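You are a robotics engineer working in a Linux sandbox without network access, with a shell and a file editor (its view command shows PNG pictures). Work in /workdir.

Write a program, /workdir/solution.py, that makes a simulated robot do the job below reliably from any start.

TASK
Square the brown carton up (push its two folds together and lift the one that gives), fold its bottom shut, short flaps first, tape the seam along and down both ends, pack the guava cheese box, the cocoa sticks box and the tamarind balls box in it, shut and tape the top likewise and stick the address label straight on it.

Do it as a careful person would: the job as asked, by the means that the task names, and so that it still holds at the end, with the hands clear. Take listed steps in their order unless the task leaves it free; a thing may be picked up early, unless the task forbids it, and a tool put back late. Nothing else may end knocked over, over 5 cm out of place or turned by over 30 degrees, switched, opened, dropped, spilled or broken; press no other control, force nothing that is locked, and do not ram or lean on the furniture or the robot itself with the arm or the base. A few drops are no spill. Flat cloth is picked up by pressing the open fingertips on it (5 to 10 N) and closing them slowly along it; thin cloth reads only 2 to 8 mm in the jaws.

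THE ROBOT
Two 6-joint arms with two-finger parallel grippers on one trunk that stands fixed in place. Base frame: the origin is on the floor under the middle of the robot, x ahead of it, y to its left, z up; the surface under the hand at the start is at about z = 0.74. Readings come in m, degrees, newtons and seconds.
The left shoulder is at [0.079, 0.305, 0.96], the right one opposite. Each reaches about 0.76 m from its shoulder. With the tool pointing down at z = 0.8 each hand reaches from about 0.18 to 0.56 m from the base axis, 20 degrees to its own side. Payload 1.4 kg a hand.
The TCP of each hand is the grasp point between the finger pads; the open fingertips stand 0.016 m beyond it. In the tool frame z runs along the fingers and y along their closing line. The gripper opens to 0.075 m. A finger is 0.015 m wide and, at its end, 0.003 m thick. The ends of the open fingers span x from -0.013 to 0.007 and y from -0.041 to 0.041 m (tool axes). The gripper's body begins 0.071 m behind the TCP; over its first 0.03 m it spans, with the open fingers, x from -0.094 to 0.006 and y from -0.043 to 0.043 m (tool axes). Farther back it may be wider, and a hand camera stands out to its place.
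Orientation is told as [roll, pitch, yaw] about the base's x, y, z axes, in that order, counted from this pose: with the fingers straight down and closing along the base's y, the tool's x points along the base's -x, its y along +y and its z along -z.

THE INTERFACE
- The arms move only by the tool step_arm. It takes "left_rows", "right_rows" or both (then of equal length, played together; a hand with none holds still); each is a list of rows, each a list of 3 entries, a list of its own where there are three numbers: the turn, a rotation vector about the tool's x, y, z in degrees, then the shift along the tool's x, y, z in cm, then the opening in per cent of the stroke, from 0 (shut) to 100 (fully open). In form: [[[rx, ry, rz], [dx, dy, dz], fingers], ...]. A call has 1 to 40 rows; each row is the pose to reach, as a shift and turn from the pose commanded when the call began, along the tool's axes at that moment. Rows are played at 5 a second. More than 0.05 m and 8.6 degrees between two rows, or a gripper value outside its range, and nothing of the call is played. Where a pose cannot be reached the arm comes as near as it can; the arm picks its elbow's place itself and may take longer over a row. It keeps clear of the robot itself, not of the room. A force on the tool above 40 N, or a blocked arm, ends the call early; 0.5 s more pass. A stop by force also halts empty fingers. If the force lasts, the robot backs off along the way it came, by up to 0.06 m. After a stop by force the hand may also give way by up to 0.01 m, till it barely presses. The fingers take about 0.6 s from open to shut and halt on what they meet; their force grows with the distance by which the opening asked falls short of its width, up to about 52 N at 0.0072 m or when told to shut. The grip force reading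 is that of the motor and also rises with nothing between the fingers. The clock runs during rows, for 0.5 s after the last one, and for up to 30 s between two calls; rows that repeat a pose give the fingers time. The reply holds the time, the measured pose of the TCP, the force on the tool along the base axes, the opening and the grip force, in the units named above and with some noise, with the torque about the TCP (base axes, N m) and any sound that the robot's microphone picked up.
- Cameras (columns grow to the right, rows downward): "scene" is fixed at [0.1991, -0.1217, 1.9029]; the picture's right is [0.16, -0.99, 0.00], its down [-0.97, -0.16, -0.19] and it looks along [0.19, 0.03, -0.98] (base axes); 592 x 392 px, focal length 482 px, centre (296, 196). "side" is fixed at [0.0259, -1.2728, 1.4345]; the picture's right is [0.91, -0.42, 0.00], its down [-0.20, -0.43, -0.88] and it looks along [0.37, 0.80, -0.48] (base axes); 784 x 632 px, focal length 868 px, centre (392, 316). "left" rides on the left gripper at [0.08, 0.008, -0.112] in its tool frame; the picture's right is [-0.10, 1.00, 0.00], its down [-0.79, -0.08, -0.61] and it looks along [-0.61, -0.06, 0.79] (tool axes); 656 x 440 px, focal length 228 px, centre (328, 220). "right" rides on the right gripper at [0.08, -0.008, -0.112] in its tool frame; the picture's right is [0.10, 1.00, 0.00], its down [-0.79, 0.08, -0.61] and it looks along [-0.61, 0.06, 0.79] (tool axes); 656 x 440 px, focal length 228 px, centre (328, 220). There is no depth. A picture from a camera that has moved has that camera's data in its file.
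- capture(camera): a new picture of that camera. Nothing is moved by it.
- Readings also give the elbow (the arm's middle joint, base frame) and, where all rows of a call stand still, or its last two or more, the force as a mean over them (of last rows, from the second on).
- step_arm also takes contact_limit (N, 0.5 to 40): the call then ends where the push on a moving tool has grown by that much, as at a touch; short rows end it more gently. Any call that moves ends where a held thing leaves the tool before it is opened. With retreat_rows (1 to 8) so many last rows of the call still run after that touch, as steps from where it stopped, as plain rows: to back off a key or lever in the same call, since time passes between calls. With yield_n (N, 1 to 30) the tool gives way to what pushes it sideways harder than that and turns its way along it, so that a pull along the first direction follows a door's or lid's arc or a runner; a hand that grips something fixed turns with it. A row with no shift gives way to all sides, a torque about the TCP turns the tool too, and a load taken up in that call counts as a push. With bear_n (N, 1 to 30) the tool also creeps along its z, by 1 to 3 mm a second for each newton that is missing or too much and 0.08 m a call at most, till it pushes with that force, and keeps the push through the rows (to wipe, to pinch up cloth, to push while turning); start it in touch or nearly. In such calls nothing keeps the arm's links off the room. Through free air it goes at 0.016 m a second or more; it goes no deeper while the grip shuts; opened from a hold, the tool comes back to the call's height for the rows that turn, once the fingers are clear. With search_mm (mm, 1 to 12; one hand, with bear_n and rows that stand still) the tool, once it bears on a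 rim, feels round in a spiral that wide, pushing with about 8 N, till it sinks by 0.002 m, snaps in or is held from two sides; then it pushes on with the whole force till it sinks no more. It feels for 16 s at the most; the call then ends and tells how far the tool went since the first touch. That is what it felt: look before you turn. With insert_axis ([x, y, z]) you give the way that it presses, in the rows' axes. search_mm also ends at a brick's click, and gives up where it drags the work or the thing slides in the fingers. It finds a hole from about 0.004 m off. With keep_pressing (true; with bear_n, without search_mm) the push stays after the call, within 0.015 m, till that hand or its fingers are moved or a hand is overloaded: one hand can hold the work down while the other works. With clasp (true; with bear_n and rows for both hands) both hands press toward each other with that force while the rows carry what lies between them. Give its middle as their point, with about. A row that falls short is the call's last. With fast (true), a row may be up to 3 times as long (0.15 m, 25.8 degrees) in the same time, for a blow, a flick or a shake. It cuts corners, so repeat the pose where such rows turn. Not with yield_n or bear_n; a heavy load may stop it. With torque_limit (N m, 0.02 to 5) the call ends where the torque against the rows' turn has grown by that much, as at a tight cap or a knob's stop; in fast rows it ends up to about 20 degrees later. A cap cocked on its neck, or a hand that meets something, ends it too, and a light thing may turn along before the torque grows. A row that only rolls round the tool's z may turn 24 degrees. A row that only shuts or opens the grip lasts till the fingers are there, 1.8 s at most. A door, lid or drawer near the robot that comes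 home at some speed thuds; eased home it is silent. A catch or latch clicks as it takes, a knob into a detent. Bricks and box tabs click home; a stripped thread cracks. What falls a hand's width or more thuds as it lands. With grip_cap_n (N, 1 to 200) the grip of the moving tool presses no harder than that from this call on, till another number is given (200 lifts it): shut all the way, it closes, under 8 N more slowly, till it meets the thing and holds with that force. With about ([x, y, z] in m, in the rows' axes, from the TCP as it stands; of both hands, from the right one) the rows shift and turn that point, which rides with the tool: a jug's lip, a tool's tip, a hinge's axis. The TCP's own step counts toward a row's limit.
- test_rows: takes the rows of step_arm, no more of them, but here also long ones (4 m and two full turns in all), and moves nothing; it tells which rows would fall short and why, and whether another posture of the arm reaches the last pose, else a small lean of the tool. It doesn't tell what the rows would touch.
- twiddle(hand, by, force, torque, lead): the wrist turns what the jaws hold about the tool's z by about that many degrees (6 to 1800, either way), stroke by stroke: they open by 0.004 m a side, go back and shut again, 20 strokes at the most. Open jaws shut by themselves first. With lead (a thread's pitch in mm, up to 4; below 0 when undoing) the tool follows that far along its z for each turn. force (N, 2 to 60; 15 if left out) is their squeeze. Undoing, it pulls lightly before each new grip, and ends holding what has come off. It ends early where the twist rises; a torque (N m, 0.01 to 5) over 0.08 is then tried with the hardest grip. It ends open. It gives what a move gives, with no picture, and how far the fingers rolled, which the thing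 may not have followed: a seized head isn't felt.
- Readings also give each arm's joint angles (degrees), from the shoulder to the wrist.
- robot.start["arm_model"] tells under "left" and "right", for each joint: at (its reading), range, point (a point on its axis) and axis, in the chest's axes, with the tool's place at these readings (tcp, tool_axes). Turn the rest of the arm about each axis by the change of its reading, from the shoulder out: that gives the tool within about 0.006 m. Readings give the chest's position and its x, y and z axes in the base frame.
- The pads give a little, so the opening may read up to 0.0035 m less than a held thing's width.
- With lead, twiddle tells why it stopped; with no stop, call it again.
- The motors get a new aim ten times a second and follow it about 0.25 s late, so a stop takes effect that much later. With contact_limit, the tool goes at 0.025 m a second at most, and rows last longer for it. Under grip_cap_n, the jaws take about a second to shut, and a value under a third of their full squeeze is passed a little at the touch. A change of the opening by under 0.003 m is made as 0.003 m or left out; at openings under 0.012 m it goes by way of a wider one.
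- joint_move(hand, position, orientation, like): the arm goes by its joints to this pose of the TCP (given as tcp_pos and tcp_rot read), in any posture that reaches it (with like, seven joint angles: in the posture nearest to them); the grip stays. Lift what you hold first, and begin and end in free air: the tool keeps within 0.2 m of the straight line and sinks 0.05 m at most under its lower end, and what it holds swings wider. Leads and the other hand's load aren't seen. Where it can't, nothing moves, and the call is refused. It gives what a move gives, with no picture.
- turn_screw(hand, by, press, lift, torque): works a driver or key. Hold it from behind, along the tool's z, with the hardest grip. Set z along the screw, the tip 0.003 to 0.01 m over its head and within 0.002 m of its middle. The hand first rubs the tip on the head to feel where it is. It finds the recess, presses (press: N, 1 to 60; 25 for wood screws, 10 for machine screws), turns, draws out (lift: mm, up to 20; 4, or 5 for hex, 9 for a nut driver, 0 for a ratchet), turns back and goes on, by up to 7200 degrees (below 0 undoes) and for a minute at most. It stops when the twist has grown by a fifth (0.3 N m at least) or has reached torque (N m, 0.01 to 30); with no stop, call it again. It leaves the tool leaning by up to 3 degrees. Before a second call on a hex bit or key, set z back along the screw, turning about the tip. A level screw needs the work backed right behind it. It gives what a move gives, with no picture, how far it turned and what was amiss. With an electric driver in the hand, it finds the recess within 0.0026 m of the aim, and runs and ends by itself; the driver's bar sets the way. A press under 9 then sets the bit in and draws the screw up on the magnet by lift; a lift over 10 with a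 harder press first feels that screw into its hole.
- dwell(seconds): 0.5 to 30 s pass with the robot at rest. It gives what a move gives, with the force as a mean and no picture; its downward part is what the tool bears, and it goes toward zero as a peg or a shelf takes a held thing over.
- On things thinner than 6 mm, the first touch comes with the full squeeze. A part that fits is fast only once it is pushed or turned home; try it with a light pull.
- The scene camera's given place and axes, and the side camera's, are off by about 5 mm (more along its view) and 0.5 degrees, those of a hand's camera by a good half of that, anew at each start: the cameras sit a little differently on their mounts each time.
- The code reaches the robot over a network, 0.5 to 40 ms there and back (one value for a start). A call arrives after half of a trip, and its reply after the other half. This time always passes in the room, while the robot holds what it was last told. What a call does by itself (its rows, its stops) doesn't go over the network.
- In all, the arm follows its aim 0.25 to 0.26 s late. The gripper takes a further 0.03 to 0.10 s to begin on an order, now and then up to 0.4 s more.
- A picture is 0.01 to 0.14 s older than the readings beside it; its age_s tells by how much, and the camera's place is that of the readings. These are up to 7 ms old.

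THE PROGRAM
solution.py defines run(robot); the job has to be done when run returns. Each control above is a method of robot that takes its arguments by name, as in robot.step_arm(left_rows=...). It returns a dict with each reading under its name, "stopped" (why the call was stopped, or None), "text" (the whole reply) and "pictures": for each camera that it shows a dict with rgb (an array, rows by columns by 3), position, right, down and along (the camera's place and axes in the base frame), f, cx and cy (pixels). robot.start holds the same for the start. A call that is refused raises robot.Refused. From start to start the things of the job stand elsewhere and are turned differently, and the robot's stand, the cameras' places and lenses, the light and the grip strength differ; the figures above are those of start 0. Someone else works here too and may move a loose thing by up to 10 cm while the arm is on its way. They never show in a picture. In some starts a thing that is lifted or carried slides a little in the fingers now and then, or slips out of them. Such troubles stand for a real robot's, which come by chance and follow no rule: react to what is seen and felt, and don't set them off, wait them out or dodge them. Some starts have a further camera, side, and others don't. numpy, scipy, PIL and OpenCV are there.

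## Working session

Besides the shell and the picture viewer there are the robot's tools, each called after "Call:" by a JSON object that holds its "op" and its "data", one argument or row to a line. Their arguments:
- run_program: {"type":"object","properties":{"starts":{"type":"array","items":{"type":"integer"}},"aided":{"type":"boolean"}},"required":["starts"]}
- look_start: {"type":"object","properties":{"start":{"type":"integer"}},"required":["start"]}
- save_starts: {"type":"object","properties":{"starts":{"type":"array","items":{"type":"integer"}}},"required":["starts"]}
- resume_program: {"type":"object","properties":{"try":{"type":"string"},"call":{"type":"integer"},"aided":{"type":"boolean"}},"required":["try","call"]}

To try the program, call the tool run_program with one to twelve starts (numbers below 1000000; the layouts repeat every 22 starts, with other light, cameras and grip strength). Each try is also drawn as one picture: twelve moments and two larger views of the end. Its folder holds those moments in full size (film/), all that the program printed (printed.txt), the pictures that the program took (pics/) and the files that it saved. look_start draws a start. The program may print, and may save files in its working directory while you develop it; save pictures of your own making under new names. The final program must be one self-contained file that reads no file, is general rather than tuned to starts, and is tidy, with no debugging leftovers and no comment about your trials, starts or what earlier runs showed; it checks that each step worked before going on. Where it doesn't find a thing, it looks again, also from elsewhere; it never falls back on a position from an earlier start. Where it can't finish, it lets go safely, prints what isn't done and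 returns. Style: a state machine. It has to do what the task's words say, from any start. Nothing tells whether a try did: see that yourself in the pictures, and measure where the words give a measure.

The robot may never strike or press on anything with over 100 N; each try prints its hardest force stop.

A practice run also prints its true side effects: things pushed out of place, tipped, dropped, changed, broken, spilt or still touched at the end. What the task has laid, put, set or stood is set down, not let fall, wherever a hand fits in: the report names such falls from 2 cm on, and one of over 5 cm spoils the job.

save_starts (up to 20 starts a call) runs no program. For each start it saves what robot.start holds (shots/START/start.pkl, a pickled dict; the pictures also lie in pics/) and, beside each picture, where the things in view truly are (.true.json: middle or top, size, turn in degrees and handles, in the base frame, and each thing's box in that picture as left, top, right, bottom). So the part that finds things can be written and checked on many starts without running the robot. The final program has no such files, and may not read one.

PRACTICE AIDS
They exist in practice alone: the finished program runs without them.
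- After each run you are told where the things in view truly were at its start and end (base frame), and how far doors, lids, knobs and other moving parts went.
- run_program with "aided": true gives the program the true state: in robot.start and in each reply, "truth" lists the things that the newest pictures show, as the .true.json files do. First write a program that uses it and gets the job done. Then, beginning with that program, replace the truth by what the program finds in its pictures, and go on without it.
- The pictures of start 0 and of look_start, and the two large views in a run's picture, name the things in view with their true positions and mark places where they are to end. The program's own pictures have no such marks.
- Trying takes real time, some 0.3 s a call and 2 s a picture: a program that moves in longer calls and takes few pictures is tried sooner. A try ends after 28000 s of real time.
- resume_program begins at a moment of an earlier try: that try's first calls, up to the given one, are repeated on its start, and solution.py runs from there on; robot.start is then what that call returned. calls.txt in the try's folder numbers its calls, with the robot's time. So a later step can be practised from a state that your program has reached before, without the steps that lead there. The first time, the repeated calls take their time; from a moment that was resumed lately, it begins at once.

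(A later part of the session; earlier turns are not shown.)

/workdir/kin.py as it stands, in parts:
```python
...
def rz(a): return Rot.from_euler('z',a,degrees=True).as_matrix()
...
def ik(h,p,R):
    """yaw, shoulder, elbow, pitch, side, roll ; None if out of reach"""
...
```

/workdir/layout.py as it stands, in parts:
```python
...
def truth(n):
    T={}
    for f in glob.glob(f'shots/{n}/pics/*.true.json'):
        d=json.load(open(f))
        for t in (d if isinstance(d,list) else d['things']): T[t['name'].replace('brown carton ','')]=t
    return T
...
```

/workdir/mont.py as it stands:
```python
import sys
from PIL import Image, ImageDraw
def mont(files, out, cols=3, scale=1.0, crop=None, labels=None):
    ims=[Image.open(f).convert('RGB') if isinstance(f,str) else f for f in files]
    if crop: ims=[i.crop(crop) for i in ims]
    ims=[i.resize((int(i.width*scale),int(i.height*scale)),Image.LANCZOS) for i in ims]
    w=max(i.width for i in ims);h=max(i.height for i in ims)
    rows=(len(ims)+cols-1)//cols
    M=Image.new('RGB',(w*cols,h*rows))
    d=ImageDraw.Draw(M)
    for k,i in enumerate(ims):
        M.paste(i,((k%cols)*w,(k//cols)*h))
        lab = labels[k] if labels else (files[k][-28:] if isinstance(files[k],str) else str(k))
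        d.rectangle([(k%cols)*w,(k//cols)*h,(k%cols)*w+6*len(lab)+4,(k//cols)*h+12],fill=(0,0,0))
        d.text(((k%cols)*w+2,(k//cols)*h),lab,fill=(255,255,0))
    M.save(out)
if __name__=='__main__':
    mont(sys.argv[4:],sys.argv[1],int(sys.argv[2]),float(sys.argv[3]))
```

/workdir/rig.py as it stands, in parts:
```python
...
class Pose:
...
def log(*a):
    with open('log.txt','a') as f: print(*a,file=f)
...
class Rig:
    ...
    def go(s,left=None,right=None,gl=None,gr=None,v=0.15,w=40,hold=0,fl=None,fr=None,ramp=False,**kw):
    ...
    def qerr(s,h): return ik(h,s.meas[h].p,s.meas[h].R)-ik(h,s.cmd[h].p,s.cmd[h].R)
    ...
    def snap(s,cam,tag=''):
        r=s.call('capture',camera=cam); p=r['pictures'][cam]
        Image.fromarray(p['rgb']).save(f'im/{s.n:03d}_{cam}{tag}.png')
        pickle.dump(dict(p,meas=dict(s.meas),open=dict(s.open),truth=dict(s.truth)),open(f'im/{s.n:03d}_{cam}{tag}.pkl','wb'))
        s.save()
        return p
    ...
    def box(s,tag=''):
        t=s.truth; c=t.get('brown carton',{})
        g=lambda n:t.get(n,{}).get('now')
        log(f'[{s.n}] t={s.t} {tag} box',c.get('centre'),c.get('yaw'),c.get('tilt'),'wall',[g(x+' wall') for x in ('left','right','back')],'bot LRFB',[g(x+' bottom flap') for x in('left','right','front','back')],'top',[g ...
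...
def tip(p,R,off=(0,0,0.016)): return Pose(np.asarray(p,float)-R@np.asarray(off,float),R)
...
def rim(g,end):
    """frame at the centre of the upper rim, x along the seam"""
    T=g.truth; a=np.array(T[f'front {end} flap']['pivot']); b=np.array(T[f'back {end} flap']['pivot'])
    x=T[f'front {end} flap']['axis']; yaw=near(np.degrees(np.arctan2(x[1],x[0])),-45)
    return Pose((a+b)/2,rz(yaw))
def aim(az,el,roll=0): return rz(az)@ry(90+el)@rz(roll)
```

```bash
cd /workdir; ls; cat rig.py; cat kin.py
```

```text
L
__pycache__
body.py
dry.py
exp.py
feas.py
kin.py
layout.py
map.py
mont.py
pics
rig.py
runs
shots
solution.py
start0
tmp
vis.py
import numpy as np, pickle, time, os
from kin import *
from PIL import Image
class Pose:
    def __init__(s,p,R): s.p=np.array(p,float); s.R=np.array(R,float)
    def __matmul__(s,o):
        if isinstance(o,Pose): return Pose(s.p+s.R@o.p,s.R@o.R)
        return np.asarray(o,float)@s.R.T+s.p
    def inv(s): return Pose(-s.R.T@s.p,s.R.T)
    def moved(s,d): return Pose(s.p+np.asarray(d,float),s.R)
    def along(s,d): return Pose(s.p+s.R@np.asarray(d,float),s.R)
    def __repr__(s): return f'{s.p.round(4).tolist()} {R2rpy(s.R).round(1).tolist()}'
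def angle(A,B): return np.degrees(Rot.from_matrix(A.T@B).magnitude())
def blend(a,b,t):
    return Pose(a.p+(b.p-a.p)*t,a.R@Rot.from_rotvec(Rot.from_matrix(a.R.T@b.R).as_rotvec()*t).as_matrix())
def log(*a):
    with open('log.txt','a') as f: print(*a,file=f)
HANDS=('left','right')
class Rig:
    def __init__(s,robot,resume=None):
        s.robot=robot; s.n=0; s.meas={};s.force={};s.open={};s.gf={};s.torque={};s.truth={};s.t=0
        s.read(robot.start); s.bias={h:np.zeros(6) for h in HANDS}; s.push={h:np.zeros(6) for h in HANDS}; s.load={h:None for h in HANDS}
        if resume:
            d=pickle.load(open(f'/workdir/runs/{resume[0]}/st/{resume[1]}.pkl','rb'))
            s.__dict__.update(d)
        else:
            s.cmd=dict(s.meas); s.grip={h:100 for h in HANDS}; s.mem={}
        if not hasattr(s,'sent'): s.sent=dict(s.cmd)
        os.makedirs('st',exist_ok=True); os.makedirs('im',exist_ok=True)
    def read(s,r):
        for h in HANDS:
            if h+'_tcp_pos' in r:
                s.meas[h]=Pose(r[h+'_tcp_pos'],rpy2R(r[h+'_tcp_rot']))
                s.force[h]=np.array(r.get(h+'_mean force',r[h+'_contact_force']))
                s.open[h]=r[h+'_opening']; s.gf[h]=r[h+'_grasp_force']; s.torque[h]=r[h+'_torque']
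        if 'truth' in r:
            new={t['name'].replace('brown carton ',''):t for t in r['truth']}
            if 'brown carton' not in new and 'front top flap' in new and 'front bottom flap' in new:
                c=(np.array(new['front top flap']['pivot'])+new['front bottom flap']['pivot'])/2; a=new['front top flap']['axis']
                new['brown carton']={'centre':c.round(4).tolist(),'yaw':round(float(np.degrees(np.arctan2(a[1],a[0]))),1),'tilt':None}
            for k,t in s.truth.items():
                if k not in new and 'now' not in t: new[k]=dict(t,old=True)
            s.truth=new
        s.t=r.get('time',s.t)
    def call(s,name,**kw):
        r=getattr(s.robot,name)(**kw); s.n+=1; s.read(r); s.last=r
        extra=[l for l in r['text'].split('\n') if not l.startswith(('time','left_','right_','chest','taken','stops so')) and 'joints allow' not in l and 'as much as was asked' not in l]
        if extra: log('   !',s.n,[e[:150] for e in extra])
        return r
    def save(s):
        pickle.dump({k:v for k,v in s.__dict__.items() if k not in('robot','last')},open(f'st/{s.n}.pkl','wb'))
    def play(s,paths,**kw):
        n=max(len(v) for v in paths.values())
        for i in range(0,n,40):
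            args={}; last={}
            for h,v in paths.items():
                c=s.sent[h]; rows=[]
                for P,g,W in v[i:i+40]:
                    low=(P@hand_points(h,g*0.00075))[:,2]
                    if low.min()<TZ-0.02 or low[8:].min()<TZ-0.012: raise RuntimeError(f'table {h} {P} {low.argmin()} {low.min()}')
                    if s.load[h] is not None: W=W+wrench([0,0,s.load[h][0]],P.R@s.load[h][1])
                    if s.bias[h].any() or W.any(): q=ik(h,P.p,P.R); P=fk(h,q+s.bias[h]+flex(h,q,W))
                    last[h]=P
                    rows.append([np.degrees(Rot.from_matrix(c.R.T@P.R).as_rotvec()).tolist(),(100*c.R.T@(P.p-c.p)).tolist(),float(g)])
                args[h+'_rows']=rows
            r=s.call('step_arm',**args,**kw)
            if not r['stopped'] and 'out of reach' in r['text']: r['stopped']='reach'
            for h,v in paths.items():
                s.cmd[h],s.grip[h],s.push[h]=v[i:i+40][-1]
                s.sent[h]=last[h]
                if r['stopped']: s.sent[h]=s.cmd[h]=s.meas[h]
            s.save()
            if r['stopped']:
                if 'contact_limit' in kw or 'left the tool' in r['stopped']: return r['stopped']
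                raise RuntimeError(r['stopped'][:100])
    def go(s,left=None,right=None,gl=None,gr=None,v=0.15,w=40,hold=0,fl=None,fr=None,ramp=False,**kw):
        F={h:s.push[h] if f is None else np.array(f,float) for h,f in zip(HANDS,(fl,fr))}
        way={h:(x if isinstance(x,list) else [x]) for h,x in (('left',left),('right',right)) if x is not None}
        g={'left':gl,'right':gr}
        k=max([len(x) for x in way.values()] or [1])
        for h in HANDS:
            if (g[h] is not None or F[h] is not s.push[h]) and h not in way: way[h]=[s.cmd[h]]
        for h in way: way[h]=way[h]+[way[h][-1]]*(k-len(way[h]))
        dur=[]
        for i in range(k):
            d=1e-6
            for h in way:
                a=way[h][i-1] if i else s.cmd[h]; b=way[h][i]
                d=max(d,np.linalg.norm(b.p-a.p)/v*5,angle(a.R,b.R)/w*5,0 if i else np.linalg.norm((F[h]-s.push[h])[:3])/1.5)
            dur.append(d)
        T=np.r_[0,np.cumsum(dur)]; n=int(np.ceil(T[-1]))
        paths={h:[] for h in way}
        for t in np.arange(1,n+1)/n*T[-1]:
            i=min(np.searchsorted(T,t)-1,k-1); f=min(1,(t-T[i])/dur[i])
            for h in way:
                a=way[h][i-1] if i else s.cmd[h]
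                paths[h].append((blend(a,way[h][i],f),s.grip[h] if g[h] is None else (g[h]+ramp*(s.grip[h]-g[h])*(1-t/T[-1])),F[h]+(s.push[h]-F[h])*(0 if i else 1-f)))
        for h in paths: paths[h]+=[paths[h][-1]]*hold
        return s.play(paths,**kw)
    def jmove(s,h,P):
        r=s.call('joint_move',hand=h,position=P.p.tolist(),orientation=R2rpy(P.R).tolist())
        s.sent[h]=s.cmd[h]=s.meas[h] if r['stopped'] else P
        s.save()
    def qerr(s,h): return ik(h,s.meas[h].p,s.meas[h].R)-ik(h,s.cmd[h].p,s.cmd[h].R)
    def settle(s,h,n=2):
        for i in range(n):
            s.bias[h]=s.bias[h]-s.qerr(h); s.go(**{h:s.cmd[h]})
    def wait(s,t): s.call('dwell',seconds=t); s.save()
    def snap(s,cam,tag=''):
        r=s.call('capture',camera=cam); p=r['pictures'][cam]
        Image.fromarray(p['rgb']).save(f'im/{s.n:03d}_{cam}{tag}.png')
        pickle.dump(dict(p,meas=dict(s.meas),open=dict(s.open),truth=dict(s.truth)),open(f'im/{s.n:03d}_{cam}{tag}.pkl','wb'))
        s.save()
        return p
    def rep(s,tag='',hands=HANDS):
        for h in hands:
            log(f'[{s.n}] {tag} {h[0]}',s.meas[h],'err',((s.meas[h].p-s.cmd[h].p)*1000).round(1).tolist(),round(angle(s.meas[h].R,s.cmd[h].R),1),'F',s.force[h].round(1).tolist(),'o',s.open[h],s.gf[h])
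    def box(s,tag=''):
        t=s.truth; c=t.get('brown carton',{})
        g=lambda n:t.get(n,{}).get('now')
        log(f'[{s.n}] t={s.t} {tag} box',c.get('centre'),c.get('yaw'),c.get('tilt'),'wall',[g(x+' wall') for x in ('left','right','back')],'bot LRFB',[g(x+' bottom flap') for x in('left','right','front','back')],'top',[g(x+' top flap') for x in('left','right','front','back')])
TZ=0.74
def tip(p,R,off=(0,0,0.016)): return Pose(np.asarray(p,float)-R@np.asarray(off,float),R)
def boxpose(g):
    c=g.truth['brown carton']; return Pose([c['centre'][0],c['centre'][1],TZ],rz(c['yaw']))
def down(yaw): return rz(yaw)@R0
def near(a,ref,period=180): return (a-ref+period/2)%period-period/2+ref
def shift_box(g,h,name,xy,yaw):
    t=g.truth[name]; c=np.array(t['centre']); b=np.degrees(np.arctan2(*(c-base(h))[1::-1]))
    R=down(near(t['yaw'],b)); k='gl' if h=='left' else 'gr'
    g.go(**{h:[Pose(c+[0,0,0.1],R),Pose(c+[0,0,0.006],R)],k:100})
    g.go(**{k:0},hold=5,grip_cap_n=12)
    d=np.r_[xy,c[2]]
    if g.go(**{h:[Pose(c+[0,0,0.06],R),Pose(d+[0,0,0.06],down(yaw)),Pose(d+[0,0,0.006],down(yaw))]}):
        return shift_box(g,h,name,xy,yaw)
    g.go(**{k:100},hold=2,grip_cap_n=200)
    g.go(**{h:Pose(d+[0,0,0.1],down(yaw))})
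def drag(g,h,xy,yaw):
    B=boxpose(g); y0=g.truth['brown carton']['yaw']; c=B@[0.07,0,0.012]
    a=near(y0,np.degrees(np.arctan2(*(c-base(h))[1::-1]))-(yaw-y0)/2,90)
    g.go(**{h:[tip(c+[0,0,0.05],down(a)),tip(c+[0,0,-0.003],down(a))]})
    g.go(**{h:tip([*xy,c[2]-0.003],down(a+yaw-y0))},v=0.05,w=15)
    g.go(**{h:g.cmd[h].moved([0,0,0.08])})

def hand_points(h,o):
    P=[(x,s*(o/2+t),0.016) for x in(0.007,-0.008) for s in(1,-1) for t in(0,0.003)]
    P+=[(x,s*(o/2+0.025),-0.046) for x in(0.007,-0.094) for s in(1,-1)]
    P+=[(x,s*0.043,z) for x in(0.006,-0.094) for s in(1,-1) for z in(-0.068,-0.1)]
    c=0.008 if h=='left' else -0.008
    P+=[(0.088+a,c+b,-0.122+d) for a,d in((0.017,0),(-0.017,0),(0,0.017),(0,-0.017)) for b in(-0.013,0.013)]
    return np.array(P)
def best(h,p,Rs): return max(Rs,key=lambda r:margin(h,p,r))
def probe(g,h,P,off,lift=0.004):
    g.go(**{h:P.moved([0,0,0.02])},v=0.08)
    for i in range(6):
        g.go(**{h:P.moved([0,0,-0.014])},v=0.025,contact_limit=8)
        z=g.meas[h].p[2]; f=g.force[h][2]
        g.go(**{h:Pose([*P.p[:2],z-0.004],P.R)},v=0.02)
        log('  probe',round(z-P.p[2],4),round(g.meas[h].p[2]-P.p[2],4),f,g.force[h][2])
        if z-g.meas[h].p[2]<0.002: break
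    dz=(g.meas[h]@off)[2]-TZ
    g.go(**{h:P.moved([0,0,dz+lift])},v=0.05)
    log('probe',h,round(dz,4),round((g.meas[h]@off)[2]-TZ-dz,4)); return dz
def fk(h,q): return Pose(*chain(h,q)[-2:])
def swing(h,A,B,n=12):
    a,b=ik(h,A.p,A.R),ik(h,B.p,B.R)
    return [fk(h,a+(b-a)*t) for t in np.arange(1,n+1)/n]
ROLLER=np.array([0.1415,-0.0505,0])
def gunR(t,psi):
    t=unit(t); up=np.array([0,0,1.]); return np.column_stack([-t,up,np.cross(-t,up)])@rz(-psi)

K=np.array([80,80,80,10.5,10.5,10.5])
def wrench(F,r=(0,0,0)): return np.r_[F,np.cross(r,F)]
def jac(h,q):
    P=fk(h,q); J=[]
    for d in np.eye(6)*0.01:
        Q=fk(h,q+d); J.append(np.r_[Q.p-P.p,Rot.from_matrix(Q.R@P.R.T).as_rotvec()]/np.radians(0.01))
    return np.array(J).T
def flex(h,q,W): return np.degrees(jac(h,q).T@W/K)
def cs(a): return np.cos(np.radians(a)),np.sin(np.radians(a))
def boxfull(g):
    T=g.truth; a=np.array(T['front top flap']['pivot']); b=np.array(T['front bottom flap']['pivot'])
    x=unit(T['front top flap']['axis']); y=-unit(T['left wall' if 'left wall' in T else 'back wall']['axis'])
    return Pose((a+b)/2,frame(np.cross(x,y),x=x))
def rim(g,end):
    """frame at the centre of the upper rim, x along the seam"""
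    T=g.truth; a=np.array(T[f'front {end} flap']['pivot']); b=np.array(T[f'back {end} flap']['pivot'])
    x=T[f'front {end} flap']['axis']; yaw=near(np.degrees(np.arctan2(x[1],x[0])),-45)
    return Pose((a+b)/2,rz(yaw))
def aim(az,el,roll=0): return rz(az)@ry(90+el)@rz(roll)
import numpy as np
from scipy.spatial.transform import Rotation as Rot
R0=np.diag([-1.,1.,-1.])
def rz(a): return Rot.from_euler('z',a,degrees=True).as_matrix()
def ry(a): return Rot.from_euler('y',a,degrees=True).as_matrix()
def rx(a): return Rot.from_euler('x',a,degrees=True).as_matrix()
def rpy2R(r): return Rot.from_euler('xyz',r,degrees=True).as_matrix()@R0
def R2rpy(R): return Rot.from_matrix(R@R0).as_euler('xyz',degrees=True)
def unit(v): v=np.asarray(v,float); return v/np.linalg.norm(v)
def frame(z,x=None,y=None):
    z=unit(z)
    if x is not None:
        y=unit(np.cross(z,x)); x=np.cross(y,z)
    else:
        x=unit(np.cross(y,z)); y=np.cross(z,x)
    return np.column_stack([x,y,z])
L1,L2,L3,L4,OFF=0.264,0.2522,0.074,0.1663,0.0439
BEND=13.76
LO=np.array([-148,-88,2,-88,-88,-118.]);HI=np.array([148,118,175,88,88,118.])
def base(h): return np.array([0.06,0.3 if h=='left' else -0.3,0.96])
def ik(h,p,R):
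    """yaw, shoulder, elbow, pitch, side, roll ; None if out of reach"""
    w=np.asarray(p)-R[:,2]*L4-R[:,0]*OFF-base(h)
    a=np.degrees(np.arctan2(w[1],w[0]))
    M=rz(-a)@R
    z=M[:,2]
    pitch=np.degrees(np.arctan2(z[0],z[2]))
    if pitch<-60: pitch+=360
    side=np.degrees(np.arcsin(np.clip(z[1],-1,1)))
    N=(ry(pitch)@rx(-side)).T@M
    roll=np.degrees(np.arctan2(N[1,0],N[0,0]))
    r=np.hypot(w[0],w[1])-0.02-L3*np.sin(np.radians(pitch)); hh=w[2]-L3*np.cos(np.radians(pitch))
    d=np.hypot(r,hh)
    c=(d*d-L1*L1-L2*L2)/(2*L1*L2)
    if abs(c)>1: return None
    e=np.arccos(c)
    s=np.arctan2(r,hh)-np.arctan2(L2*np.sin(e),L1+L2*np.cos(e))
    s=np.degrees(s);e=np.degrees(e)+BEND
    return np.array([a,s,e,pitch-s-e,side,roll])
def margin(h,p,R):
    q=ik(h,p,R)
    if q is None: return -99
    return min((q-LO).min(),(HI-q).min(),q[2]-BEND-10)
def chain(h,q):
    a,s,e,p,side,roll=q; A=rz(a); pitch=s+e+p
    sh=base(h)+A@[0.02,0,0]; el=sh+A@ry(s)@[0,0,L1]; w4=el+A@ry(s+e-BEND)@[0,0,L2]; w5=w4+A@ry(pitch)@[0,0,L3]
    R=A@ry(pitch)@rx(-side)@rz(roll)
    return sh,el,w4,w5,w5+R[:,2]*L4+R[:,0]*OFF,R
```

```bash
cd /workdir; cat exp.py; cat body.py; cat vis.py; cat L; cat solution.py; cat dry.py
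```

```text
from rig import *
def run(robot):
    g=Rig(robot,('026_start2',67))
    yaw=-92
    def fold(a,r=0.05,y=-0.12):
        M=Pose([0.377,y,0.912],rz(yaw))
        x=0.108-r*cs(a)[1]; z=r*cs(a)[0]; e=np.interp(a,[60,120],[55,65])
        return tip(M@[-x,0,z],aim(yaw,e)),tip(M@[x,0,z],aim(yaw+180,e))
    l,r=fold(-35,0.06,-0.143); g.go(left=l,right=swing('right',g.cmd['right'],r),gl=100,gr=100); g.box()
    for top in (30,90,120):
        w=[fold(a) for a in np.linspace(-10,top,8)]
        g.go(left=[x[0] for x in w],right=[x[1] for x in w],v=0.05); g.snap('scene'); g.box(f'at {top}'); log(g.qerr('left').round(1),g.qerr('right').round(1),g.force)
        w=w[::-1]; g.go(left=[x[0] for x in w],right=[x[1] for x in w],v=0.05); g.box(f'back')
from rig import *
def line(a,b,r,n): return [np.r_[np.array(a)+(np.array(b)-a)*t,r] for t in np.linspace(0,1,n)]
def hand_balls(h,o):
    S=[]
    for s in(1,-1):
        y=lambda t:s*(o/2+t)
        S+=[(0,y(.002),.012,.004),(-.002,y(.004),0,.007),(-.004,y(.006),-.016,.01),(-.024,y(.006),-.018,.008)]
        S+=line((-.006,y(.011),-.036),(-.04,y(.011),-.036),.013,3)+line((-.006,y(.012),-.056),(-.083,y(.012),-.056),.013,4)
        S+=line((-.01,s*.027,-.086),(-.078,s*.027,-.086),.02,3)
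    S+=line((-.044,0,-.11),(-.044,0,-.166),.036,3)
    c=0.008 if h=='left' else -0.008
    S+=[(.088,c,-.122,.019)]+line((.01,c,-.145),(.06,c,-.13),.008,4)
    return np.array(S)
def body(h,P,o=0.0):
    q=ik(h,P.p,P.R); S=hand_balls(h,o); S[:,:3]=P@S[:,:3]
    if q is None: return S
    sh,el,w4,w5,_,_=chain(h,q); A=rz(q[0]); x=A@ry(q[1]+q[2]+q[3])@[1,0,0]; up=A@ry(q[1]+q[2])@[-0.06,0,0]
    arm=line(w5-0.045*x,w5-0.08*x,.036,2)+line(w4,(w4+w5)/2,.04,2)+line(w4,el+up,.036,7)[1:]+line(el,sh,.045,7)
    return np.vstack([S,arm])
GUN=np.array(line((-.14,-.017,0),(-.03,-.017,0),.02,5)+[(.038+.03*np.cos(a),.0075+.03*np.sin(a),0,.031) for a in np.arange(6)*np.pi/3]+[(x,y,z,.013) for x,y in((.1415,-.0505),(.125,-.03),(.1,-.035)) for z in(-.018,0,.018)])
def moved(P,S): return np.c_[P@S[:,:3],S[:,3]]
def gap(A,B): return (np.linalg.norm(A[:,None,:3]-B[None,:,:3],axis=2)-A[:,None,3]-B[None,:,3]).min()
def boxgap(S,P,lo,hi):
    p=P.inv()@S[:,:3]; d=np.maximum(lo-p,p-hi)
    return (np.linalg.norm(np.maximum(d,0),axis=1)+np.minimum(d.max(1),0)-S[:,3]).min()
I=Pose([0,0,0],np.eye(3))
def plate(S): return boxgap(S,I,np.array([-.2,-.42,.84]),np.array([.15,.42,.89]))
if __name__=='__main__':
    from vis import *
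    ims=[]
    for f in ('runs/017_start4/im/013_side.pkl','runs/020_start21/im/026_side.pkl'):
        c=ld(f); im=c['rgb'].copy()
        for h in HANDS:
            for s in body(h,c['meas'][h],c['open'][h]):
                u=proj(c,s[:3]); cv2.circle(im,tuple(int(x) for x in u),int(c['f']*s[3]/((s[:3]-c['position'])@c['along'])),(255,0,0) if h=='left' else (0,255,255),1)
        ims.append(Image.fromarray(im))
    mont(ims,'tmp/a.png',2,1)
import numpy as np, cv2, pickle
from rig import *
from mont import mont
def proj(c,P):
    d=np.asarray(P,float)-c['position']; z=d@c['along']
    return np.stack([c['cx']+c['f']*(d@c['right'])/z-0.5,c['cy']+c['f']*(d@c['down'])/z-0.5],-1)
def ray(c,uv):
    uv=np.asarray(uv,float)
    return c['along']+((uv[...,0:1]+0.5-c['cx'])*c['right']+(uv[...,1:2]+0.5-c['cy'])*c['down'])/c['f']
def onz(c,uv,z):
    d=ray(c,uv); return c['position']+d*((z-c['position'][2])/d[...,2:3])
def rect(c,o,ex,ey,xr,yr,res=0.0004,grid=0.02):
    xs=np.arange(xr[0],xr[1],res); ys=np.arange(yr[1],yr[0],-res)
    P=np.asarray(o)+xs[None,:,None]*np.asarray(ex)+ys[:,None,None]*np.asarray(ey)
    uv=proj(c,P).astype(np.float32)
    im=cv2.remap(c['rgb'],uv[...,0],uv[...,1],cv2.INTER_CUBIC)
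    if grid:
        ov=im.copy()
        for x in np.arange(np.ceil(xr[0]/grid),xr[1]/grid)*grid:
            u=int(round((x-xr[0])/res)); cv2.line(ov,(u,0),(u,im.shape[0]),(0,255,255),1); cv2.putText(im,f'{x*100:.0f}',(u,24),0,0.45,(0,0,255),1)
        for y in np.arange(np.ceil(yr[0]/grid),yr[1]/grid)*grid:
            v=int(round((yr[1]-y)/res)); cv2.line(ov,(0,v),(im.shape[1],v),(0,255,255),1); cv2.putText(im,f'{y*100:.0f}',(0,v),0,0.45,(0,0,255),1)
        im=cv2.addWeighted(im,0.7,ov,0.3,0)
    return Image.fromarray(im)
def ld(pat):
    import glob
    return pickle.load(open(sorted(glob.glob(pat))[-1],'rb'))
#!/bin/bash
# show log of the last run and montage its pictures:  L cols scale [glob]
d=$(ls -d runs/* | tail -1); echo $d; cut -c1-${W:-200} $d/log.txt | tail -${N:-60}
python3 mont.py tmp/a.png ${1:-4} ${2:-0.5} $d/im/${3:-*}.png
import sys
sys.path.insert(0,'/workdir')
def run(robot):
    import exp, traceback
    try:
        exp.run(robot)
    except Exception:
        exp.log(''.join(traceback.format_exc(limit=3).splitlines(True)[3:]))
import sys,os,pickle,shutil
sys.path.insert(0,'/workdir'); os.chdir('/workdir')
import rig, layout
from rig import *
n=int(sys.argv[1]); T=layout.truth(n)
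st=pickle.load(open(f'shots/{n}/start.pkl','rb')); st['truth']=list(T.values())
shutil.rmtree('/tmp/dry',ignore_errors=True); os.makedirs('/tmp/dry'); os.chdir('/tmp/dry')
class R: start=st
def call(s,name,**kw):
    s.n+=1
    for h in HANDS:
        c=s.sent[h]; worst=(99,)
        for r in kw.get(h+'_rows',[]):
            P=c@Pose(np.array(r[1])/100,Rot.from_rotvec(np.radians(r[0])).as_matrix()); s.meas[h]=P.moved([0,0,max(0,TZ-(P@hand_points(h,r[2]*0.00075))[:,2].min())])
            m=margin(h,P.p,P.R)
            if m<worst[0]: worst=(m,P,ik(h,P.p,P.R))
        if worst[0]<2: print('call',s.n,h,'margin',worst)
    s.last={'stopped':None,'text':'','pictures':st['pictures']}
    return s.last
Rig.call=call
Rig.snap=lambda s,*a:call(s,'capture')
import exp; exp.run(R); print('dry ok')
```

View /workdir/tmp/a.png

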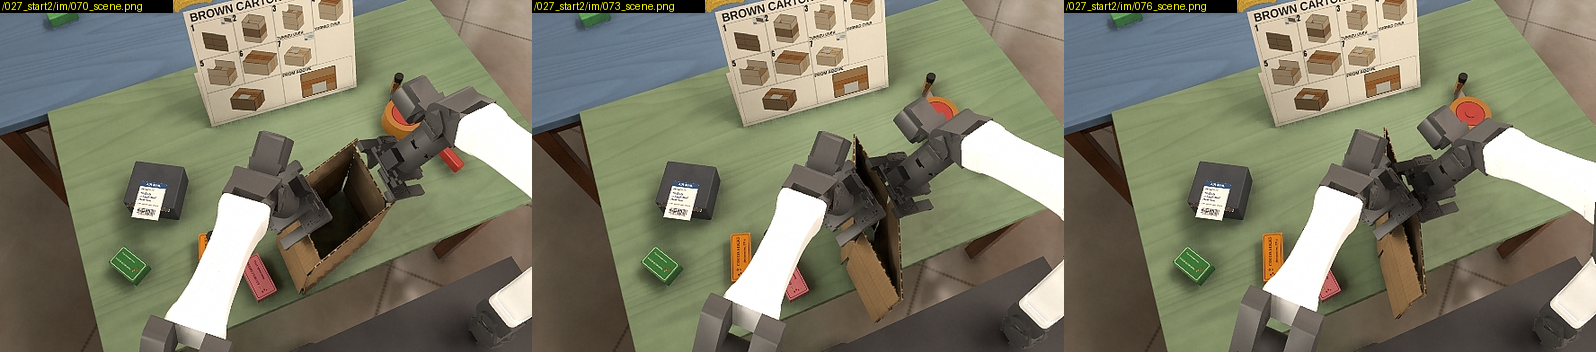

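View /workdir/start0/pics/000_side.png

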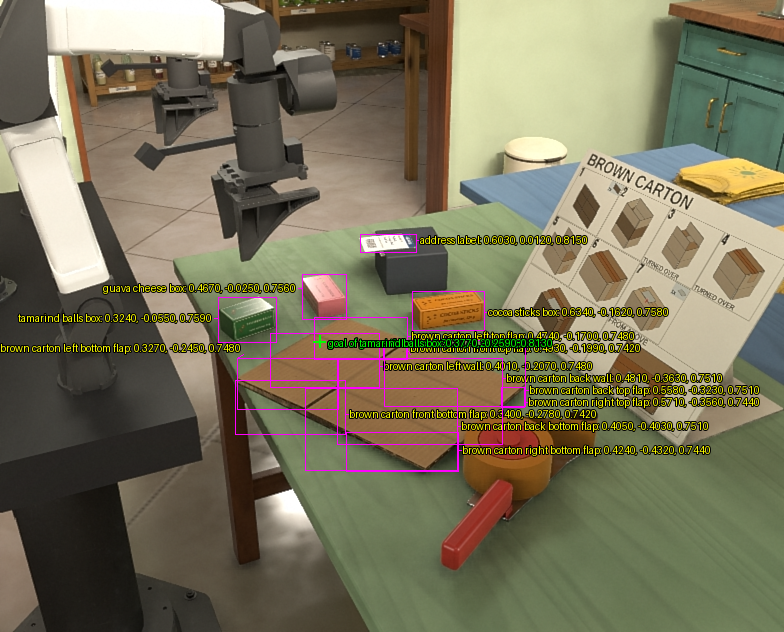

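```bash
cd /workdir; cat runs/027_start2/log.txt; cat layout.py map.py; python3 -c "
import layout,json
T=layout.truth(2)
for k,v in T.items(): print(k,v)
"
```

```text
[68] t=138.7  box [0.306, -0.152, 0.861] -80.0 90 wall [87.3, 87.3, 92.7] bot LRFB [-1.5, -1.3, -1.4, 1.3] top [-0.9, -0.3, 0.6, None]
[70] t=141.0 at 30 box [0.302, -0.119, 0.861] -74.0 90 wall [73.3, 73.3, 106.7] bot LRFB [18.6, 15.6, -2.9, -2.0] top [-0.9, -0.3, None, 0.1]
[ 0.4 -0.4  0.3  2.   1.   0.7] [-0.  -0.7  1.1 -1.1 -4.  -0.6] {'left': array([-8.2, 10.9, -0.7]), 'right': array([ 6.5, -7.5,  3.9])}
[71] t=142.4 back box [0.302, -0.12, 0.861] -73.0 90 wall [73.4, 73.4, 106.6] bot LRFB [5.5, 2.6, -1.4, -1.5] top [-0.9, -0.3, 0.6, None]
[73] t=144.7 at 90 box [0.277, -0.124, 0.861] -26.0 90 wall [27.3, 27.3, 152.7] bot LRFB [6.8, 7.7, -4.8, -5.8] top [None, -0.3, -0.3, -8.7]
[ 0.4 -1.3 -0.7  0.6 -4.5 -2. ] [ 0.1 -0.6  0.7 -0.6 -1.  -0.4] {'left': array([ 0.2,  4. , 16.2]), 'right': array([ 2.3, -3.7,  3.6])}
[74] t=147.2 back box [0.292, -0.113, 0.862] -46.0 79 wall [68.4, 68.4, 111.6] bot LRFB [5.5, 2.6, -1.5, -5.8] top [-0.9, -0.3, None, -0.6]
[76] t=150.1 at 120 box [0.295, -0.102, 0.861] -23.0 90 wall [11.9, 11.9, 168.1] bot LRFB [12.1, 7.3, -11.6, -6.7] top [None, -0.3, -0.4, -3.7]
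[ 0.7 -1.8 -1.1 -4.2 -7.2 -4.7] [ 0.2 -0.8  0.9 -2.8  0.4 -0.5] {'left': array([ 2.5,  2.9, 22.4]), 'right': array([ 2.7, -3.4,  6.2])}
[77] t=153.1 back box [0.28, -0.08, 0.866] -48.0 75 wall [60.4, 60.4, 119.6] bot LRFB [6.5, 2.6, -1.5, -7.2] top [-1.4, None, -0.2, -1.3]
import json,glob,numpy as np,cv2
from kin import *
from PIL import Image
from mont import mont
def truth(n):
    T={}
    for f in glob.glob(f'shots/{n}/pics/*.true.json'):
        d=json.load(open(f))
        for t in (d if isinstance(d,list) else d['things']): T[t['name'].replace('brown carton ','')]=t
    return T
if __name__=='__main__':
    T=truth(0)
    for k,t in T.items(): print(k,{a:b for a,b in t.items() if a!='name'})
from layout import *
ims=[]
S=260
def uv(p): return (int((0.55-p[1])*S),int((1.0-p[0])*S))
def rectp(c,s,yaw,x=None):
    R=rz(yaw)[:2,:2]; x=x or (-s[0]/2,s[0]/2)
    return np.array([uv(np.array(c[:2])+R@[a,b]) for a,b in((x[0],-s[1]/2),(x[1],-s[1]/2),(x[1],s[1]/2),(x[0],s[1]/2))])
for n in range(22):
    T=truth(n); im=np.full((int(S*1.0),int(S*1.35),3),255,np.uint8)
    for y in(.3,-.3): cv2.circle(im,uv((0.06,y)),int(.5*S),(200,200,200),1); cv2.circle(im,uv((0.06,y)),4,(0,0,0),-1)
    cv2.line(im,uv((.15,.42)),uv((.15,-.42)),(0,0,0),1)
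    for x in (.3,.4,.5,.6): cv2.line(im,uv((x,.55)),uv((x,.5)),(0,0,0),1)
    cv2.line(im,uv((0,0)),uv((1,0)),(230,230,230),1)
    for k,t in T.items():
        if 'size' not in t or 'centre' not in t: continue
        col={'guava':(255,100,160),'cocoa':(255,140,0),'tamar':(0,160,0),'addre':(0,0,255),'red t':(255,0,0)}.get(k[:5],(80,80,80))
        if k=='brown carton': continue
        cv2.polylines(im,[rectp(t['centre'],t['size'],t['yaw'])],True,col,1)
    c=(np.array(T['front top flap']['pivot'])+T['front bottom flap']['pivot'])/2; a=T['front top flap']['axis']; yaw=np.degrees(np.arctan2(a[1],a[0]))
    P=rectp(c,[0,.241],yaw,(-.105,.245)); cv2.polylines(im,[P],True,(150,90,30),1); cv2.line(im,tuple(P[1]),tuple(P[2]),(150,90,30),3)
    cv2.putText(im,'T',uv(c[:2]+rz(yaw)[:2,:2]@[0.07,0.09]),0,0.4,(0,0,0),1)
    ims.append(Image.fromarray(im))
    print(n,[k for k in T if 'flap' not in k and 'wall' not in k and 'box' not in k])
mont(ims,'tmp/a.png',5,1)
brown carton {'name': 'brown carton', 'centre': [0.399, -0.11, 0.742], 'size': [0.21, 0.101, 0.004], 'yaw': -3.0, 'tilt': 0, 'foot_top_z': [0.74, 0.743], 'box': [118, 88, 229, 194]}
guava cheese box {'name': 'guava cheese box', 'centre': [0.344, 0.06, 0.756], 'size': [0.095, 0.048, 0.032], 'yaw': 5.0, 'tilt': 0, 'foot_top_z': [0.74, 0.772], 'box': [266, 92, 318, 175]}
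inside {'name': 'brown carton inside', 'top': [0.397, -0.154, 0.813], 'size': [0.198, 0.128], 'yaw': -3.0}
cocoa sticks box {'name': 'cocoa sticks box', 'centre': [0.426, 0.144, 0.758], 'size': [0.11, 0.044, 0.036], 'yaw': -18.0, 'tilt': 0, 'foot_top_z': [0.74, 0.776], 'box': [331, 148, 386, 225]}
tamarind balls box {'name': 'tamarind balls box', 'centre': [0.479, 0.315, 0.759], 'size': [0.075, 0.05, 0.038], 'yaw': 31.0, 'tilt': 0, 'foot_top_z': [0.74, 0.778], 'box': [430, 188, 479, 240]}
address label {'name': 'address label', 'centre': [0.589, 0.226, 0.815], 'size': [0.06, 0.09, 0.0], 'yaw': -120.0, 'tilt': 0, 'foot_top_z': [0.814, 0.816], 'box': [368, 268, 400, 299]}
left bottom flap {'name': 'brown carton left bottom flap', 'centre': [0.359, -0.19, 0.748], 'handles': [[0.38, -0.218, 0.749]], 'moves': 'turns', 'axis': [1.0, -0.06, 0.03], 'pivot': [0.362, -0.154, 0.748], 'now': 0.0, 'shut_open': [90.0, 0.0], 'box': [61, 90, 163, 189]}
left wall {'name': 'brown carton left wall', 'centre': [0.364, -0.107, 0.748], 'moves': 'turns', 'axis': [-0.06, -1.0, 0.0], 'pivot': [0.434, -0.112, 0.749], 'now': 2.0, 'shut_open': [90.0, 0.0], 'box': [119, 89, 224, 193]}
front bottom flap {'name': 'brown carton front bottom flap', 'centre': [0.394, -0.196, 0.742], 'handles': [[0.359, -0.221, 0.742]], 'moves': 'turns', 'axis': [-1.0, 0.06, 0.0], 'pivot': [0.396, -0.16, 0.742], 'now': 0.0, 'shut_open': [90.0, 0.0], 'box': [61, 89, 162, 191]}
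left top flap {'name': 'brown carton left top flap', 'centre': [0.369, -0.025, 0.748], 'handles': [[0.371, 0.002, 0.748]], 'moves': 'turns', 'axis': [-1.0, 0.06, -0.03], 'pivot': [0.367, -0.061, 0.748], 'now': 0.0, 'shut_open': [90.0, 0.0], 'box': [199, 98, 268, 194]}
front top flap {'name': 'brown carton front top flap', 'centre': [0.405, -0.023, 0.742], 'handles': [[0.406, 0.004, 0.742]], 'moves': 'turns', 'axis': [1.0, -0.06, 0.0], 'pivot': [0.403, -0.059, 0.742], 'now': 0.0, 'shut_open': [90.0, 0.0], 'box': [205, 97, 276, 223]}
back bottom flap {'name': 'brown carton back bottom flap', 'centre': [0.534, -0.204, 0.751], 'handles': [[0.566, -0.234, 0.751]], 'moves': 'turns', 'axis': [1.0, -0.06, 0.0], 'pivot': [0.536, -0.169, 0.751], 'now': 0.0, 'shut_open': [90.0, 0.0], 'box': [117, 189, 197, 271]}
back wall {'name': 'brown carton back wall', 'centre': [0.539, -0.118, 0.751], 'moves': 'turns', 'axis': [-0.06, -1.0, 0.0], 'pivot': [0.644, -0.124, 0.749], 'now': 178.0, 'shut_open': [90.0, 0.0], 'box': [161, 189, 235, 261]}
back top flap {'name': 'brown carton back top flap', 'centre': [0.544, -0.032, 0.751], 'handles': [[0.546, -0.005, 0.751]], 'moves': 'turns', 'axis': [-1.0, 0.06, 0.0], 'pivot': [0.542, -0.068, 0.751], 'now': 0.0, 'shut_open': [90.0, 0.0], 'box': [227, 194, 281, 274]}
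right top flap {'name': 'brown carton right top flap', 'centre': [0.579, -0.038, 0.744], 'handles': [[0.581, -0.011, 0.744]], 'moves': 'turns', 'axis': [1.0, -0.06, 0.03], 'pivot': [0.577, -0.074, 0.744], 'now': -0.0, 'shut_open': [90.0, 0.0]}
label feeder {'name': 'label feeder', 'centre': [0.622, 0.207, 0.777], 'size': [0.12, 0.118, 0.075], 'yaw': -120.0, 'tilt': 0, 'foot_top_z': [0.74, 0.815], 'box': [340, 239, 401, 303]}
```

```bash
cd /workdir; cat > exp.py <<'E'
from rig import *
def run(robot):
    g=Rig(robot,('026_start2',67))
    g.snap('scene'); g.box(); M=rim(g,'bottom'); log(M); yaw=np.degrees(np.arctan2(M.R[1,0],M.R[0,0]))
    def T(u,z,e=72): return tip(M@[-0.105+u,0,z],aim(yaw,e),(-0.008,0,0.016))
    g.go(left=[T(-0.04,0.08),T(-0.016,0.06)],gl=100)
    for u,z in((-0.014,0.048),(-0.006,0.044),(0.01,0.041),(0.028,0.032),(0.042,0.012),(0.048,-0.005),(0.045,-0.025)):
        g.go(left=T(u,z),v=0.03); g.box(f'{u} {z}'); log('     ',g.qerr('left').round(1),g.force['left'],((g.meas['left'].p-g.cmd['left'].p)*1000).round(1))
    g.snap('scene')
    for u,z in((0.048,-0.012),(0.048,0.0),(0.045,0.06)):
        g.go(left=T(u,z),v=0.03); g.box(f'{u} {z}'); log('     ',g.qerr('left').round(1),g.force['left'],((g.meas['left'].p-g.cmd['left'].p)*1000).round(1))
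    g.snap('left')
E
sed -i "s/for k,t in s.truth.items():/for k,t in list(s.truth.items()):/" rig.py
python3 - <<'E'
from rig import *
M=Pose([0.377,-0.143,0.912],rz(-80))
for e in(72,65):
  for u,z in((-0.04,0.08),(-0.016,0.06),(0.01,0.041),(0.048,-0.005),(0.045,0.06)):
    P=tip(M@[-0.105+u,0,z],aim(-80,e),(-0.008,0,0.016)); print(e,u,z,ik('left',P.p,P.R))
E
```

```text
72 -0.04 0.08 [-44.02696678  25.70974214  66.57507805  72.98246738 -10.45818843
  34.61729268]
72 -0.016 0.06 [-45.94976621  29.94691309  64.87713016  70.1085122   -9.96372564
  32.7292457 ]
72 0.01 0.041 [-47.83745816  35.23610571  60.96146271  68.42309286  -9.46800599
  30.88129186]
72 0.048 -0.005 [-50.28052272  43.7420344   57.29966409  63.20025695  -8.81220761
  28.49760745]
72 0.045 0.06 [-50.09996274  48.28674586  34.07049284  81.91173421  -8.86120236
  28.6734806 ]
65 -0.04 0.08 [-42.0638859   19.25095039  77.08075003  63.47602259 -15.05928031
  35.23964883]
65 -0.016 0.06 [-44.16799991  23.25196184  76.17532241  59.8634733  -14.32401806
  33.2015209 ]
65 0.01 0.041 [-46.22902273  28.12713398  73.45885991  57.22639148 -13.58707
  31.21819235]
65 0.048 -0.005 [-48.88816613  36.27961649  71.27789323  50.67891871 -12.61338105
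  28.67756337]
65 0.045 0.06 [-48.69198877  36.78641786  55.60668967  65.88421802 -12.68605423
  28.86431653]
```

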